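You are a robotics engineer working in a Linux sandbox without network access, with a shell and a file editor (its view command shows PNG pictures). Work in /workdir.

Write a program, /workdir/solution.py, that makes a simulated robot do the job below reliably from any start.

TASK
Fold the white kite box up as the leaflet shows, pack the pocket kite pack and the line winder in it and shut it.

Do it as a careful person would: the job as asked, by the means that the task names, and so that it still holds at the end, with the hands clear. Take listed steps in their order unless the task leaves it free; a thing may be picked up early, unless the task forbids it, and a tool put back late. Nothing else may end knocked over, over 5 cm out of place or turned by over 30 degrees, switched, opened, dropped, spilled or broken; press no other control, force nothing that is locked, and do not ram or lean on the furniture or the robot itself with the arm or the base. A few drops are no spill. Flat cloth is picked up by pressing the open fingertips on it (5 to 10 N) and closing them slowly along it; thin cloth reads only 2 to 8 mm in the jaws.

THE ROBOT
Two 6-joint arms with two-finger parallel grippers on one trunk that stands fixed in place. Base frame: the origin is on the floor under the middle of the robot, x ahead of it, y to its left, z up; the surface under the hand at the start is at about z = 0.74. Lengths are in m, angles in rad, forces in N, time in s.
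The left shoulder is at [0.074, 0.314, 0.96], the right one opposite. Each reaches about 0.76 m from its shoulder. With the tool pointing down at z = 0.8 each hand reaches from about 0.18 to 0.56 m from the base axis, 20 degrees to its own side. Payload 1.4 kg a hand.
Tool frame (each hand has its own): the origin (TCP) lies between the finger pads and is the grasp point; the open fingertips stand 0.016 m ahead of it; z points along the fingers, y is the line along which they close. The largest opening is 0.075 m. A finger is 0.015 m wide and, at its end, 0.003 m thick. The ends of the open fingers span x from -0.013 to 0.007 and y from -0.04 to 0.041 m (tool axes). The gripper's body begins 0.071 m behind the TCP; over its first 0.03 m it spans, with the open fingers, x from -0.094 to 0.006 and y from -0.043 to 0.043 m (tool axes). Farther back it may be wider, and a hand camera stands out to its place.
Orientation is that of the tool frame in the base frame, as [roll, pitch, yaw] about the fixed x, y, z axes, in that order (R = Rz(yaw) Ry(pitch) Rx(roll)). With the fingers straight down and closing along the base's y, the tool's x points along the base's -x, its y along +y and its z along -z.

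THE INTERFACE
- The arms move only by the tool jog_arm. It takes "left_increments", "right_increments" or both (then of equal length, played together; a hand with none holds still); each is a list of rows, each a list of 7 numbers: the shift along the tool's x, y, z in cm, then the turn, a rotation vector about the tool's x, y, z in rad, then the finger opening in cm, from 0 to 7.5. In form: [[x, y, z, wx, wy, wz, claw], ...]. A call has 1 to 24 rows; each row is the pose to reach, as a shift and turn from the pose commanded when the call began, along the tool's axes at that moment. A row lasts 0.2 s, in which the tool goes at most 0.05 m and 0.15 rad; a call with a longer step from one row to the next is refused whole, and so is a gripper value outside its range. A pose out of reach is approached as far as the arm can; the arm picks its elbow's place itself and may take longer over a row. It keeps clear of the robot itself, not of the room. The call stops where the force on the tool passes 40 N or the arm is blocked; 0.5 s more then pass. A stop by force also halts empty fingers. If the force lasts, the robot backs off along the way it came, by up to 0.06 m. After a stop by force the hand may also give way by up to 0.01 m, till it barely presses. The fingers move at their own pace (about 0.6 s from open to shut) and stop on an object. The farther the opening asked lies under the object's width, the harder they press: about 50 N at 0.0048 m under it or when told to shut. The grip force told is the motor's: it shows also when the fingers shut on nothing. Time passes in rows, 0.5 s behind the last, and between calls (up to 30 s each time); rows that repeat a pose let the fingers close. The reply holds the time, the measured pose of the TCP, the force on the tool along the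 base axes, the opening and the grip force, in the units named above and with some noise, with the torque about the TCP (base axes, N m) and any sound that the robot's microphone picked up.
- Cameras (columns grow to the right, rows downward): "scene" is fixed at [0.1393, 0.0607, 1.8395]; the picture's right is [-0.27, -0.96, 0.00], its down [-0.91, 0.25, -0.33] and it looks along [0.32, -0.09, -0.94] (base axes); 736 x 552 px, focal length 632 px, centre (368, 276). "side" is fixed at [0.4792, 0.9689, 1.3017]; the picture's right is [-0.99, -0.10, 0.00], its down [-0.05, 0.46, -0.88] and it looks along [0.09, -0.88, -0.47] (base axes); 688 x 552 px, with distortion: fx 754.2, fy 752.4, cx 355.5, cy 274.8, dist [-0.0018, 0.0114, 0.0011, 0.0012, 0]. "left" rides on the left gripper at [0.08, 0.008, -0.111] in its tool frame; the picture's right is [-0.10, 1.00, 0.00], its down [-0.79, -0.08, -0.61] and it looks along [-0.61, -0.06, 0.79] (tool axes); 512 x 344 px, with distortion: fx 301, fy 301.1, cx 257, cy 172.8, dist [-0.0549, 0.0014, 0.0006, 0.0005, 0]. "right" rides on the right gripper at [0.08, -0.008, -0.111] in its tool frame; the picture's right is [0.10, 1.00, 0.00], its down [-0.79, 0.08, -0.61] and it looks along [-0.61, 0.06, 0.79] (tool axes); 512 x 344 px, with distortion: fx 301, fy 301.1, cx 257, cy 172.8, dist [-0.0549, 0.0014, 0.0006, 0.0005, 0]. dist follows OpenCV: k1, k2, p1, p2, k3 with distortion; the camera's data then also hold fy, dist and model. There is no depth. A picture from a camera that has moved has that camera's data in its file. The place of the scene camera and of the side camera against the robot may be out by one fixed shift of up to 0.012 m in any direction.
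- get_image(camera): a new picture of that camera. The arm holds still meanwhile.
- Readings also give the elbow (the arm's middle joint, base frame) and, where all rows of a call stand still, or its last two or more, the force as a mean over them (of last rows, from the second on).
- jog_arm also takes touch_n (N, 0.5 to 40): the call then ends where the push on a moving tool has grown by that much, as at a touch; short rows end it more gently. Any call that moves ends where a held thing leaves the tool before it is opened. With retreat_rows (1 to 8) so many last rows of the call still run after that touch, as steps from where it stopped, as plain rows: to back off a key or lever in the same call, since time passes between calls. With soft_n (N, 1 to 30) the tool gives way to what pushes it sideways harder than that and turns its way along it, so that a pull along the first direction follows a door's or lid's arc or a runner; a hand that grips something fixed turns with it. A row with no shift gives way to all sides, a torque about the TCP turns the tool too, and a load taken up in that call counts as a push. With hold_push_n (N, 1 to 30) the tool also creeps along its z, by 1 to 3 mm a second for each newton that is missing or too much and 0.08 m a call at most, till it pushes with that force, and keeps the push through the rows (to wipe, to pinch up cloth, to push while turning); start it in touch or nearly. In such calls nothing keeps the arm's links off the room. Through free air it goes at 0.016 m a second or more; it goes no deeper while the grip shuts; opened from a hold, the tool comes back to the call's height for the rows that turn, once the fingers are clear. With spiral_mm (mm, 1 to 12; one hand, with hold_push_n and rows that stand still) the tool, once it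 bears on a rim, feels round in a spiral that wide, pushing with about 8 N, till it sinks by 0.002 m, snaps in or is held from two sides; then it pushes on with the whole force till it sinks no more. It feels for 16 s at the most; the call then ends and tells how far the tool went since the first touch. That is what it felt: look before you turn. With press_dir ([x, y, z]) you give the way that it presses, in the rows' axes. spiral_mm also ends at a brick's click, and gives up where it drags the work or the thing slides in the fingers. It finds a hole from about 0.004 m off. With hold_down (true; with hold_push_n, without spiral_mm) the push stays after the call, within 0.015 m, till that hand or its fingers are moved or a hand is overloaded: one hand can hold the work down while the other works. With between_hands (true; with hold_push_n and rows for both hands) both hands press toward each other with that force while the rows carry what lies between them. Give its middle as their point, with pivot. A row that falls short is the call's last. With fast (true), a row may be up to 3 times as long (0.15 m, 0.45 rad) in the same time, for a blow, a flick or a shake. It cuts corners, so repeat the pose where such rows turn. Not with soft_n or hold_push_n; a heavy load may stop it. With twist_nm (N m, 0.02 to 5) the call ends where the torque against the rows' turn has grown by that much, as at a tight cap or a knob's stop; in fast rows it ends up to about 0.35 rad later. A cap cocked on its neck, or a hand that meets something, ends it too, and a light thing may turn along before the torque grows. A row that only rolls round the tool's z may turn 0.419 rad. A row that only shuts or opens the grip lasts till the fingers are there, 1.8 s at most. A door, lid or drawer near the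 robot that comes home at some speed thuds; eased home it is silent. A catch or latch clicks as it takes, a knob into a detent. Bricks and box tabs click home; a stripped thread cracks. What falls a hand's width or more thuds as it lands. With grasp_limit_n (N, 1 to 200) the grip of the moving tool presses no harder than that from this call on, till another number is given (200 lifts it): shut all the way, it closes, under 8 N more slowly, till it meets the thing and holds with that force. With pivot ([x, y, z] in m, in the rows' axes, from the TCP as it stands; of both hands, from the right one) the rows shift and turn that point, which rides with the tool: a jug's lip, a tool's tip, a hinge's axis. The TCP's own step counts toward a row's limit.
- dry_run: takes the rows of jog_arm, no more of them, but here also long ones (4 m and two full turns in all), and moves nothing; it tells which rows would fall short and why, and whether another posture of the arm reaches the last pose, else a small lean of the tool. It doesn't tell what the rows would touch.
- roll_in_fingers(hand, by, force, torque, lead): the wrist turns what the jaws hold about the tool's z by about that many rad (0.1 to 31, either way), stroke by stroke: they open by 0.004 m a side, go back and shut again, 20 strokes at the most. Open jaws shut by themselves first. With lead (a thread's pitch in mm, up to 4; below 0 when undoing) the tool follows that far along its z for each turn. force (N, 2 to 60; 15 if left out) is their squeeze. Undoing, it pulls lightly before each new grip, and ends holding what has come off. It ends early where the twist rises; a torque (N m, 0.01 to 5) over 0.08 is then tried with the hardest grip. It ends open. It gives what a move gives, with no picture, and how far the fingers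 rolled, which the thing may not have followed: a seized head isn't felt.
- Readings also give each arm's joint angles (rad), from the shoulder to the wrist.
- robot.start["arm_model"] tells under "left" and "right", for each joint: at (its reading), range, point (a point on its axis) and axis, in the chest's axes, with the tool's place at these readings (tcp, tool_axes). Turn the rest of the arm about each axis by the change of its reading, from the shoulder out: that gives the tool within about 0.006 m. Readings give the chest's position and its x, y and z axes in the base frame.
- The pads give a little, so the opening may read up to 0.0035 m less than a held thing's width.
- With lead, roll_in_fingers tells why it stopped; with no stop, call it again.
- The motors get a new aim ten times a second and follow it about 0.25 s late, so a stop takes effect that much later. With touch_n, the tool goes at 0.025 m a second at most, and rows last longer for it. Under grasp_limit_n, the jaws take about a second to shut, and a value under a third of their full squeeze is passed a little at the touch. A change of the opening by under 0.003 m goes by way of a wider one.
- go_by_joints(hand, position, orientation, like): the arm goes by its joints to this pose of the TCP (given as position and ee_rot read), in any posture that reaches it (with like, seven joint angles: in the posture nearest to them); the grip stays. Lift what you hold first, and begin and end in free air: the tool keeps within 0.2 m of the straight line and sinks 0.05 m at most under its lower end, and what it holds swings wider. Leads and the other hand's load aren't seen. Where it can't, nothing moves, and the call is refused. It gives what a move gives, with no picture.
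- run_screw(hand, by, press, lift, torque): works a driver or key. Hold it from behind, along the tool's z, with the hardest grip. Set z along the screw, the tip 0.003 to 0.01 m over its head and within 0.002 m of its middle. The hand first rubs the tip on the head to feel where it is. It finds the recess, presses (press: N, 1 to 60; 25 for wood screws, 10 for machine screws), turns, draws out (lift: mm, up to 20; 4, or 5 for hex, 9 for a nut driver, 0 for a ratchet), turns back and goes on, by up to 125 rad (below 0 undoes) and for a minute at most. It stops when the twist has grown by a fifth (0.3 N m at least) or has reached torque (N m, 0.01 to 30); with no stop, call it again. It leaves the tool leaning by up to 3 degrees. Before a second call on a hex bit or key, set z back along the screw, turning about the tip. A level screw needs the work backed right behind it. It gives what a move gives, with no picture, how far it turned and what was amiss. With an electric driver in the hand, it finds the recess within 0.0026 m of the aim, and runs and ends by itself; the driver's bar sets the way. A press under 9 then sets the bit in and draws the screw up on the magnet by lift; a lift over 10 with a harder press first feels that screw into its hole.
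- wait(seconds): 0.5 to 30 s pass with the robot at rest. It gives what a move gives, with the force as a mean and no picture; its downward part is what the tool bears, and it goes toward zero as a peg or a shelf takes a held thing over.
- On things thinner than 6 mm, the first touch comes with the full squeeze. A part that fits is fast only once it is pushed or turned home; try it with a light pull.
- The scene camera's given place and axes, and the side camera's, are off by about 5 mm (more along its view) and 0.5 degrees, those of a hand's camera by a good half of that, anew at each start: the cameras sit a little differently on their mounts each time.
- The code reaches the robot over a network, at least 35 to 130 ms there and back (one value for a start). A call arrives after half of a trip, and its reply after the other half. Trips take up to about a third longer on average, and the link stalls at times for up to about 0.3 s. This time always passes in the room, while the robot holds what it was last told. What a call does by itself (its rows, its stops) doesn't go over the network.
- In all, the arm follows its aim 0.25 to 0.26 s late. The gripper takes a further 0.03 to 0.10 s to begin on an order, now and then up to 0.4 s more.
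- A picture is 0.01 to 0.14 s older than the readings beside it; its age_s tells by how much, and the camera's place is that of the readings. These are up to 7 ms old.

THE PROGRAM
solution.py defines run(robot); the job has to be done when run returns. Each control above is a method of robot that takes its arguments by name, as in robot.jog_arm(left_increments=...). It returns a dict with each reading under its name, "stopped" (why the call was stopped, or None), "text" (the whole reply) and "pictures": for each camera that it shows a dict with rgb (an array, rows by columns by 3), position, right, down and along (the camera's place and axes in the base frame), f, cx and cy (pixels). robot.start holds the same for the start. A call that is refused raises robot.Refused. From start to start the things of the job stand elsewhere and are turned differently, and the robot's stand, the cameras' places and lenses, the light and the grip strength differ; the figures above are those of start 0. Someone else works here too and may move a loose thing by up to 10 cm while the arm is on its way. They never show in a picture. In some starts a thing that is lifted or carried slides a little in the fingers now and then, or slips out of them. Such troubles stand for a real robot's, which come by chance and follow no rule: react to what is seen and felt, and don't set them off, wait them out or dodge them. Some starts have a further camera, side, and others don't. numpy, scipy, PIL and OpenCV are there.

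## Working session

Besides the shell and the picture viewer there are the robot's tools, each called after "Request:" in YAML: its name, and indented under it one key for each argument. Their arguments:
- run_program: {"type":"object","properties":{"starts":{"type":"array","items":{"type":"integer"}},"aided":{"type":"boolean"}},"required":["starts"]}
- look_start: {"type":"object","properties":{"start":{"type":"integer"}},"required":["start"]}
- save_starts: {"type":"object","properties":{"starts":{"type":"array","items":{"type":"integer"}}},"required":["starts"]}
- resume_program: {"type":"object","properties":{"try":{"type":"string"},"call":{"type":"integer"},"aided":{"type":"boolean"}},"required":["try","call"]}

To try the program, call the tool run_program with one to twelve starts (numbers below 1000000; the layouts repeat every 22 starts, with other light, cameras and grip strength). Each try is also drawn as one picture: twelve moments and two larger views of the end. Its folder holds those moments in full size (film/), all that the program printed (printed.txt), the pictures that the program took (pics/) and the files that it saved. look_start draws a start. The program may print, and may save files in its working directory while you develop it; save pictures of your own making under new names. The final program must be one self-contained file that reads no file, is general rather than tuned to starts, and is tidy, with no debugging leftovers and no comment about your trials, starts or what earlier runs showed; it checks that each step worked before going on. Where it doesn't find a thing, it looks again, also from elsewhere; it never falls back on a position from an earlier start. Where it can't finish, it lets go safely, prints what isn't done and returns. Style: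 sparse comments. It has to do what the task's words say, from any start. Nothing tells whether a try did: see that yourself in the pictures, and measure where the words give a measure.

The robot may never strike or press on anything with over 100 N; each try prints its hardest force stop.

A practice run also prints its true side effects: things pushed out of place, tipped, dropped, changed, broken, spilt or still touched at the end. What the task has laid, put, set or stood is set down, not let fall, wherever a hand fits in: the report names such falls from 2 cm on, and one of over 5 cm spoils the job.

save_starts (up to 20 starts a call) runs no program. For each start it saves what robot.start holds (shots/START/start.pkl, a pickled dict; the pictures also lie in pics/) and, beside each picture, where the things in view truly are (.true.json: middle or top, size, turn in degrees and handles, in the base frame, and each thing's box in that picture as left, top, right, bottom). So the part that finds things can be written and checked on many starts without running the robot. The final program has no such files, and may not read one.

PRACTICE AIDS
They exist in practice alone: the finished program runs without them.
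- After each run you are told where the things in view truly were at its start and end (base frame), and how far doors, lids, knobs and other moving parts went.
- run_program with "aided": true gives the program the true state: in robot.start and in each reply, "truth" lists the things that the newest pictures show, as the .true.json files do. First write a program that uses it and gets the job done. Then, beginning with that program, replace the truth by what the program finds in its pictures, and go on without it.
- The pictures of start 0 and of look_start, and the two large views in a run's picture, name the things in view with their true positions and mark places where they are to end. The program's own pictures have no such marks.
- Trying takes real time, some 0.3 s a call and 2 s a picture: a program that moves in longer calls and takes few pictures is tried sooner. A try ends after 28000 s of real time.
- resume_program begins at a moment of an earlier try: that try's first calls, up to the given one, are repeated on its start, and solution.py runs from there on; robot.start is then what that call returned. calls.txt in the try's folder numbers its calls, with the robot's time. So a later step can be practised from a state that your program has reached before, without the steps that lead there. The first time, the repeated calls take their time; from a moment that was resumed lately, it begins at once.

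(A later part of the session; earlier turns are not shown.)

```bash
cd /workdir && ls && ls dev old && wc -l dev/*.py
```

```text
__pycache__
dev
old
pics
runs
shots
solution.py
start0
v
dev:
a_geo.py
b_model.py
c_fit.py
d_robot.py
dry.py
e1.py
e2.py
e_room.py
ed.py
f_sight.py
final.py
h_fold.py
i_pack.py
j_job.py
lib0.py
log.sh
mk.sh
mosaic.py
rep.sh
roll.sh
sheet.py
t_cal.py
t_cal2.py
t_cal3.py
t_cal4.py
t_cal5.py
t_cal6.py
t_cal7.py
t_cal8.py
t_find.py
t_geo.py
t_lib.py
t_look.py
t_reach.py
t_scan.py
t_stiff.py
t_table.py
t_walls.py
x_dev.py
z_run.py

old:
dev_060
dev_068
dev_069
dev_070
dev_072
dev_073
dev_074
dev_076
x_dev_old.py
   137 dev/a_geo.py
   154 dev/b_model.py
   287 dev/c_fit.py
   193 dev/d_robot.py
    26 dev/dry.py
     3 dev/e1.py
     3 dev/e2.py
   123 dev/e_room.py
    11 dev/ed.py
   173 dev/f_sight.py
    10 dev/final.py
   356 dev/h_fold.py
   240 dev/i_pack.py
   229 dev/j_job.py
    61 dev/lib0.py
    40 dev/mosaic.py
    22 dev/sheet.py
    48 dev/t_cal.py
    41 dev/t_cal2.py
    18 dev/t_cal3.py
    18 dev/t_cal4.py
    37 dev/t_cal5.py
    47 dev/t_cal6.py
    38 dev/t_cal7.py
    25 dev/t_cal8.py
    13 dev/t_find.py
    31 dev/t_geo.py
    25 dev/t_lib.py
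    28 dev/t_look.py
    48 dev/t_reach.py
    27 dev/t_scan.py
    28 dev/t_stiff.py
    16 dev/t_table.py
     8 dev/t_walls.py
   140 dev/x_dev.py
    11 dev/z_run.py
  2715 total
```

```bash
cd /workdir && cat dev/h_fold.py
```

```text
def ray(angle):
    return vec(0, cosd(angle), sind(angle))


def placed(C, point, R, opening=None, force=(0, 0, 0), finger=0.0):
    """Step in frame C that puts a fingertip, `finger` along the tool's y, on the point."""
    lever = R @ vec(0, finger, 0)
    force = C[:3, :3] @ vec(*force)
    return Step(C @ pose(R, vec(*point) - lever), opening, force, np.cross(C[:3, :3] @ lever / 1000, force))


def tilted(elevation, flip, lean=0.0):
    """Hand that points at a crease from this elevation, its jaws across the crease; lean is toward +x."""
    return frame(-(ray(elevation) * cosd(lean) + EX * sind(lean)), flip * EX)


class Folder(Watcher):
    """The strokes that raise and fold panels."""

    def ease(self, arm, steps):
        """Least distance of a stroke from the joints' limits and from the robot's own body."""
        margin = min(arm.margin(step.T) for step in steps)
        if margin < 0:
            return margin
        balls = np.vstack([arm_balls(arm, step.T, 0)[12:] for step in steps])
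        return min(margin, (room_clearance(balls) + 3) / 60)

    def pick(self, make, *choices, enough=0.3):
        """The first choice that is easy to reach, else the easiest; make gives its arm and steps."""
        ease, _, choice = max((min(self.ease(*make(*c)), enough), -i, c) for i, c in enumerate(product(*choices)))
        if ease < 0:
            raise Trouble("a stroke is out of reach")
        return choice

    def best_flip(self, arm, make):
        return self.pick(lambda flip: (arm, make(flip)), (1, -1))[0]

    def scoop(self, arm, C, length, top=48.0, flips=(1, -1), lean=0.0, inset=9.0, press=16.0):
        """Raises a flat panel: one fingertip presses behind the crease while the other takes the panel's edge,
        rocks it up a little and comes back for a deeper hold."""
        wide = min(75.0, length + inset + 7)

        def step(flip, angle, span, opening, back, height=0.0, inner=press, outer=0.0):
            R = tilted(90 + angle, flip, lean)
            made = placed(C, (0, -back, HALF + height + 7.5 * abs(R[2, 0])), R, opening, (0, 0, -inner), flip * span / 2)
            made.wrench += placed(C, (0, 0, 0), R, 0, (0, 0, -outer), -flip * span / 2).wrench
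            return made

        flip, = self.pick(lambda flip: (arm, [step(flip, a, 60, 0, inset) for a in (0, top)]), flips)
        self.travel(arm, step(flip, -2.5, wide, wide, inset, 40).T, wide)
        self.move({arm: [step(flip, -2.5, wide, wide, inset, 9, 0)]})
        self.move({arm: [step(flip, -3, wide, wide, inset, 0, 0), step(flip, -3, wide, wide, inset, outer=3)]}, 28)
        for angle, back in ((22, inset), (top, 6), (top, 5)):
            if back < inset:
                self.move({arm: [step(flip, -3, wide, wide, back, outer=2)]})
            self.move({arm: [step(flip, -3, length + back - 1, 0, back, outer=2)]}, 25, rest=5, grasp_limit_n=14)
            span = arm.width
            held = span > length - 14
            if held:
                self.move({arm: [step(flip, a, span - a / 12, 0, back - a / 16) for a in np.linspace(0, angle, 4)[1:]]})
                held = arm.width > min(span, length) - 10
            if held and angle == top:
                self.note(self.robot.wait(seconds=3))
            self.move({arm: [step(flip, angle, wide, wide, 5, inner=0.6 * press)]}, 60)
            if held and angle == top:
                break
        self.move({arm: [step(flip, top, wide, wide, 5, 15, 0), step(flip, top, wide, wide, 0, 65, 0)]})
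        return held

    def pinch_fold(self, arm, C, start, end, lean=0.0, radius=34.0):
        """Pinches a raised panel and turns it about its crease."""
        def step(flip, angle, opening, radius=radius, push=0.0):
            return placed(C, radius * ray(angle), tilted(angle, flip, lean), opening, -push * ray(angle))

        first, free = max(start, 42), 0.68 * (end - 17)
        flip = self.best_flip(arm, lambda flip: [step(flip, a, 0) for a in np.linspace(first, end, 5)])
        self.travel(arm, step(flip, first, 55, radius + 50).T, 55)
        self.move({arm: [step(flip, first, 55)]}, 70)
        self.move({arm: [step(flip, first, 0)]}, rest=5, grasp_limit_n=35)
        if arm.width > 0.5:
            self.move({arm: [step(flip, a, 0, push=2) for a in np.linspace(first, end, 12)]}, 80)
            self.note(self.robot.wait(seconds=5))
            self.move({arm: [step(flip, a, 0) for a in np.linspace(end, free, 6)]}, 80)
        else:
            free = first
        self.move({arm: [step(flip, free, 40)]}, rest=2)
        self.move({arm: [step(flip, free, 40, radius + 55)]})

    def grip(self, arm, T, opening, distance, force):
        self.travel(arm, backed(T, distance), opening)
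        self.move({arm: [Step(T, opening)]}, 70)
        self.move({arm: [Step(T, 0)]}, rest=5, grasp_limit_n=force)

    def hold(self, arm, T, press=14.0):
        self.travel(arm, raised(T, 45), 0)
        self.move({arm: [Step(raised(T, 9))]}, 70)
        if not self.move({arm: [Step(T), Step(T, 0, -press * EZ)]}, 26):
            self.move({arm: [Step(arm.aim.T, 0, -0.8 * press * EZ)]}, 26)

    def unhold(self, arm, height=70.0):
        T = arm.aim.T
        self.move({arm: [Step(T), Step(raised(T, height))]})

    def rocked(self, tip):
        """The box with its base tipped up about the back crease."""
        hinge = self.box.crease("back")
        return Box(about(hinge[:3, 3], hinge[:3, 0], -tip) @ self.box.T, {**self.box.angles, "back": tip})

    def tip_up(self, arm, end=54.0, free=22.0):
        """Breaks the back wall's crease: one hand keeps that wall flat while the other tips the base up by the front wall."""
        mate, wall = self.other(arm), self.box.angle("front")

        def step(tip, opening=0, radius=34.0):
            angle = wall - max(tip - free, 0) / 6
            return placed(self.rocked(tip).crease("front", 45), radius * ray(angle), tilted(angle, -1, -30), opening)

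        self.hold(mate, placed(self.box.crease("back", -30), (0, 13, HALF + 2), tilted(43, 1)).T, 15)
        self.travel(arm, step(0, radius=88).T, 45)
        self.move({arm: [step(0, 45)]}, 70)
        self.move({arm: [step(0)]}, rest=5, grasp_limit_n=35)
        self.move({arm: [step(tip) for tip in np.linspace(0, end, 7)[1:]]}, 60)
        self.note(self.robot.wait(seconds=3))
        self.move({arm: [step(tip) for tip in np.linspace(end, free, 4)[1:]]}, 60)
        self.let_go(arm, 45, 70)
        T = mate.aim.T
        self.move({mate: [Step(T), Step(backed(raised(T, 25), 50))]})

    def level_base(self, arm):
        """Presses the base onto the table; it rocks up while the lid lies low."""
        def hand(tip, lean, rise=0.0):
            point = apply(self.rocked(tip).T, (30, -10, 3 + rise))
            return pose(self.box.T[:3, :3] @ frame((0, sind(lean), -cosd(lean)), EX), point)

        flat, low = self.box, self.box.angle("back") < 38
        lean, tip = (-16, 24) if low else (10, 0)
        way = [hand(tip, lean, 62), hand(tip, lean, 8), hand(tip / 2, lean / 2, 7), hand(0, 4, 7), hand(0, 4), hand(0, 22)]
        self.box = self.rocked(tip) if low else flat
        self.travel(arm, way[0], 0)
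        self.box = flat
        self.move({arm: [Step(T) for T in way[1:4]]}, 80)
        self.move({arm: [Step(way[4]), Step(way[4], 0, -8 * EZ), Step(way[5], 0, -14 * EZ)]}, 28)

    def push_back_wall(self, arm, along=35.0):
        """Gets under the lid and pushes the back wall up, while the other hand holds the base down."""
        C = self.box.crease("back")

        def step(flip, radius, angle, push=0.0):
            point = radius * ray(angle) + 4 * ray(angle - 90) + along * np.interp(radius, (60, 190), (1, -0.3)) * EX
            R = tilted(np.interp(angle, (25, 80, 120), (40, 38, 72)), flip)
            return placed(C, point, R, 0, push * (ray(angle + 90) - 0.2 * ray(angle)))

        way = [(225, 8), (190, 7), (190, 25, 0.5), (175, 45, 1), (150, 62, 1), (130, 72, 1.2), (90, 76, 1.5)]
        way += [(52, angle, 3.3) for angle in (78, 92, 105, 121)]
        flip = self.best_flip(arm, lambda flip: [step(flip, *row) for row in way])
        self.travel(arm, step(flip, *way[0]).T, 0)
        self.move({arm: [step(flip, *row) for row in way]}, 70)
        self.note(self.robot.wait(seconds=4))
        self.move({arm: [step(flip, *row) for row in ((52, 100, 2), (52, 80, 1), (52, 56), (130, 45))]}, 70)

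    def swing_back_wall(self, arm, end):
        """Pinches the tuck flap and swings lid and back wall far over, with the base pressed to the table."""
        first, fold, free = self.box.angle("back"), self.box.angle("tuck"), 0.68 * (end - 17)

        def step(lean, angle, press=0.0):
            C = self.box.bent({"back": angle}).crease("tuck")
            return Step(placed(C, 24 * ray(fold), tilted(fold, 1, lean)).T, 0, -press * EZ)

        lean, = self.pick(lambda lean: (arm, [step(lean, a) for a in np.linspace(first, end, 5)]), (40, 50, 32))
        self.clear_view(self.other(arm))
        self.grip(arm, step(lean, first).T, 55, 55, 45)
        self.move({arm: [step(lean, a, 3.5) for a in np.linspace(first + 2, end, 16)]}, 90)
        self.probe("pushed")
        self.note(self.robot.wait(seconds=5))
        self.move({arm: [step(lean, a, 1) for a in np.linspace(end, free, 10)]}, 110)
        self.let_go(arm, 55, 60)

    def slide(self, goal):
        """Takes the box by its raised front wall and slides it."""
        start, angle = self.box.T, self.box.angle("front")
        grip = inverse(start) @ self.box.crease("front")

        def step(T, along, flip, lean, opening=0, radius=33.0):
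            return placed(T @ grip, along * EX + radius * ray(angle), tilted(angle, flip, lean), opening)

        def way(share, arm, *hold):
            stages = [blend(start, goal, s) for s in np.linspace(0, share, 7)]
            return arm, [step(start, *hold, 45, 80)] + [step(T, *hold) for T in stages] + [step(stages[-1], *hold, 30, 80)]

        share, arm, *hold = self.pick(way, (1, 0.7, 0.45), self.arms.values(), (35, -35), (1, -1), (0, 20, -20), enough=0.15)
        above, *steps, away = way(share, arm, *hold)[1]
        self.park(self.other(arm))
        self.travel(arm, above.T, 45)
        self.move({arm: [Step(steps[0].T, 45)]}, 70)
        self.move({arm: steps[:1]}, rest=5, grasp_limit_n=35)
        self.move({arm: steps}, 70, rest=2)
        self.box = Box(blend(start, goal, share), self.box.angles)
        self.move({arm: [Step(steps[-1].T, 30)]}, rest=3)
        self.move({arm: [away]})

    def fold_ear(self, arm, wall, side, end=152.0):
        """Pushes an ear round with the shut fingers, low down, so that the wall stays as it is."""
        toward, roll, swing = (1, (-18, -12, 2), (-6, 2, 18)) if wall == "front" else (-1, (-60, -60, -60), (3, -8, -38))
        hinge = vec(90 * side, -(56.5 + 15 * cosd(self.box.angle(wall))) * toward, 16)

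        def step(angle, radius=36.0, gap=0.0, push=0.0):
            along, ahead = (vec(side * cosd(a), toward * sind(a), 0) for a in (angle, angle + 90))
            R = leaning(90 - side * (90 - np.interp(angle, (0, 60, 150), swing)), 50) @ turn(EZ, np.interp(angle, (0, 60, 150), roll) * side)
            gap += HALF + np.abs(ahead @ R) @ vec(7.5, 3, 0)
            return placed(self.box.T, hinge + radius * along - gap * ahead, R, 0, push * ahead)

        first = self.box.angle((wall + " ear", side))
        self.travel(arm, raised(backed(step(first, 42, 17).T, 35), 15), 0)
        self.move({arm: [step(first, 42, 15)] + [step(a, push=1) for a in np.linspace(first + 10, end, 10)]}, 60)
        self.probe("ear")
        self.note(self.robot.wait(seconds=4))
        self.move({arm: [step(a) for a in np.linspace(end, 75, 6)] + [Step(backed(step(70).T, 60))]}, 80)

    def hold_base(self, arm, side):
        """Presses the base down near the side wall on this side."""
        self.hold(arm, placed(self.box.crease(("outer", side), -8), (0, -56, HALF + 3), tilted(74, side, 24 * side)).T)

    def stand_wall(self, arm, wall, side, end=92.0):
        """Pinches an ear that is folded in and draws its wall upright by it."""
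        C, first = self.box.crease(wall), self.box.angle(wall)
        along, lean, up, inward = (90 * side, 38, 31, 32) if wall == "back" else (-90 * side, -24, 18, 40)

        def step(angle, opening=0):
            point = along * EX + up * ray(angle) + inward * ray(angle + 90)
            out = ray(angle + lean)
            return placed(C, point, frame(-out, ray(angle + lean + (90 if wall == "back" else -90))), opening)

        self.travel(arm, backed(step(first).T, 65), 28)
        self.move({arm: [step(first, 28)]}, 70)
        self.move({arm: [step(first)]}, rest=5, grasp_limit_n=35)
        self.move({arm: [step(a) for a in np.linspace(first, end, 4)[1:]]}, 30, rest=2)

    def let_go(self, arm, opening=28, distance=70):
        T = arm.aim.T
        self.move({arm: [Step(T, opening)]}, rest=3)
        self.move({arm: [Step(backed(T, distance))]})

    def roll_side(self, arm, side, prop):
        """Brings a side wall up; one finger rolls its inner wall over the ears while the other backs it."""
        C = self.box.crease(("outer", side), -6)

        def step(point, elevation, opening=0.0, lean=29.0, force=(0, 0, 0), finger=side):
            return placed(C, point, tilted(elevation, side, lean * side), opening, force, finger * opening / 2)

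        def face(outer, top, inner, radius):
            slope = outer + top + inner
            return 59 * ray(outer) + 6.8 * ray(outer + top) + radius * ray(slope) + 3 * ray(slope - 90), ray(slope + 90)

        def push(shape, force, *hand):
            point, normal = face(*shape)
            return step(point, *hand, force=force * normal)

        def span(shape, backing):
            point, gap = face(*shape)[0], vec(0, *backing) - face(*shape)[0]
            return step(point, heading(gap[1:]) + 90, np.linalg.norm(gap))

        def behind(outer, radius, elevation, lean, force=0.0):
            return step(radius * ray(outer) + 3 * ray(outer - 90), elevation, 62, lean, force * ray(outer + 90), -side)

        sprung = self.box.angle(("outer", side)) > 35
        if sprung:
            self.travel(arm, backed(behind(22, 62, 36, 12).T, 45), 62)
            self.move({arm: [behind(22, 62, 36, 12), behind(36, 44, 36, 12), behind(60, 42, 40, 20, 1), behind(88, 42, 46, 29, 2)]}, 50)
        else:
            self.travel(arm, step((0, 150, 22), 40, 0, 0).T, 0)
            self.move({arm: [step((0, y, z), 40, 0, 0) for y, z in ((138, 8), (132, 3.5), (126, 2), (111, 2))]}, 36)
            self.move({arm: [push((10, 5, 20, 42), 1, 40, 0, 0), push((25, 8, 22, 34), 1, 42, 0, 5)]}, 60)
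            self.move({arm: [Step(arm.aim.T, 64)]}, rest=4)
            self.move({arm: [push((48, 12, 24, 26), 1.5, 44, 64, 12), push((68, 18, 24, 18), 2, 46, 64, 20),
                             push((86, 30, 24, 13), 2.5, 50, 64), push((90, 58, 22, 13), 3, 53, 64)]}, 50)
        if prop:
            self.unhold(self.other(arm))
            self.stand_wall(self.other(arm), "back", -side, 87.5)
        if sprung:
            self.move({arm: [span((90, 85, 45, 30), (3, 28))]}, 30)
        else:
            self.move({arm: [push((90, top, 22, 12), 4, 55, 60) for top in (75, 90, 105)]}, 20, rest=3)
            self.move({arm: [push((90, 98, 35, 24), 2.5, 56, 52)]}, 30)
        self.move({arm: [span((90, 96, 50, 34), (4, 22)), span((90, 94, 62, 39), (2, 20))]}, 30)
        self.probe("rolled")
        return self.latch(arm, *(step((0, -3.4, z), 90).T for z in (22, 11)))

    def latch(self, arm, high, low):
        """Squeezes the rolled wall a little further each time till its tabs click into their slots."""
        goal = self.clicks + 2

        def squeeze(gap):
            if self.clicks < goal:
                self.move({arm: [Step(high, arm.width + 3.2)]}, 40)
                self.move({arm: [Step(high, gap)]}, rest=4, grasp_limit_n=45)

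        for first, enough in ((11.5, 14.5), (0, 10), (0, 9)):
            for _ in range(4):
                if arm.width > enough:
                    squeeze(first)
            for gap in (11, 10.3, 9.7, 9.1, 8.5, 7.8):
                squeeze(gap)
                if self.clicks < goal:
                    self.move({arm: [Step(high, None, -4 * EZ), Step(low)]}, 25, rest=2)
        self.probe(f"gap w {arm.width:.1f} clicks {self.clicks - goal + 2}")
        self.move({arm: [Step(arm.aim.T, 30)]}, rest=3)
        self.move({arm: [Step(raised(arm.aim.T, 80))]})
        return self.clicks >= goal - 1

    def drag_plan(self, goal):
        """Two points of the blank on which the hands can slide it as far toward the goal as possible."""
        spots = [(u, v) for u in (-190, -125, 125, 190) for v in (-30, 30)]
        spots += [(u, v) for u in (-60, 60) for v in (-88, 0, 88, 145, 200)] + [(0, 250)]
        now = self.box.T
        whole = abs(wrap(heading(goal[:3, 0]) - heading(now[:3, 0])))
        for share in min(1, 48 / max(whole, 1)) * vec(1, 0.7, 0.45, 0.25):
            stages = [blend(now, goal, s) for s in np.linspace(0, share, 5)]
            for T in stages[1:]:
                T[0, 3] -= max(0, Box(T).corners()[:, 0].max() - BACK_OF_ROOM + 12)
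            choices = {}
            for arm in self.arms.values():
                choices[arm] = []
                for spot in spots:
                    track = [self.pointing(arm, apply(T, (*spot, 3))) for T in stages]
                    if min(T[0, 3] for T in track) > 325 and min(arm.margin(T) for T in track[::2]) > 0.2:
                        choices[arm].append((track, spot))
            best = None
            for a, p in choices[self.arms["left"]]:
                for b, q in choices[self.arms["right"]]:
                    apart = min(A[1, 3] - B[1, 3] for A, B in zip(a, b))
                    score = min(np.hypot(p[0] - q[0], p[1] - q[1]), 300) + 0.3 * apart
                    if apart > 140 and (best is None or score > best[0]):
                        best = (score, dict(zip(self.arms.values(), (a, b))))
            if best:
                return best[1]
        raise Trouble("the hands find no hold to slide the blank")

    def pointing(self, arm, point):
        """Hand over a point of the table, leaning back toward its shoulder where the point is far."""
        out = vec(point[0] - arm.kin.points[0][0], point[1] - arm.kin.points[0][1], 0)
        lean = np.interp(np.linalg.norm(out), (420, 640), (0, 40))
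        return pose(frame(unit(out) * sind(lean) - EZ * cosd(lean), -EX), point)

    def drag(self, tracks, press=7.0):
        """Slides what lies under the fingertips along their tracks."""
        if any(ball_gap(arm_balls(arm, raised(track[0], 40), 0), arm_balls(self.other(arm), self.other(arm).aim.T, 0)) < 60
               for arm, track in tracks.items()):
            self.park()
        for arm, track in tracks.items():
            self.travel(arm, raised(track[0], 40), 0)
        self.move({arm: [Step(raised(track[0], 8))] for arm, track in tracks.items()})
        self.move({arm: [Step(track[0]), Step(track[0], 0, -press * EZ)] for arm, track in tracks.items()}, 28)
        self.move({arm: [Step(B, 0, press * (0.5 * unit(B[:3, 3] - A[:3, 3] + 0.01 * EX) - EZ)) for A, B in zip(track, track[1:])]
                   for arm, track in tracks.items()}, 55)
        self.move({arm: [Step(track[-1], 0, -0.5 * press * EZ), Step(raised(track[-1], 50))] for arm, track in tracks.items()})
```

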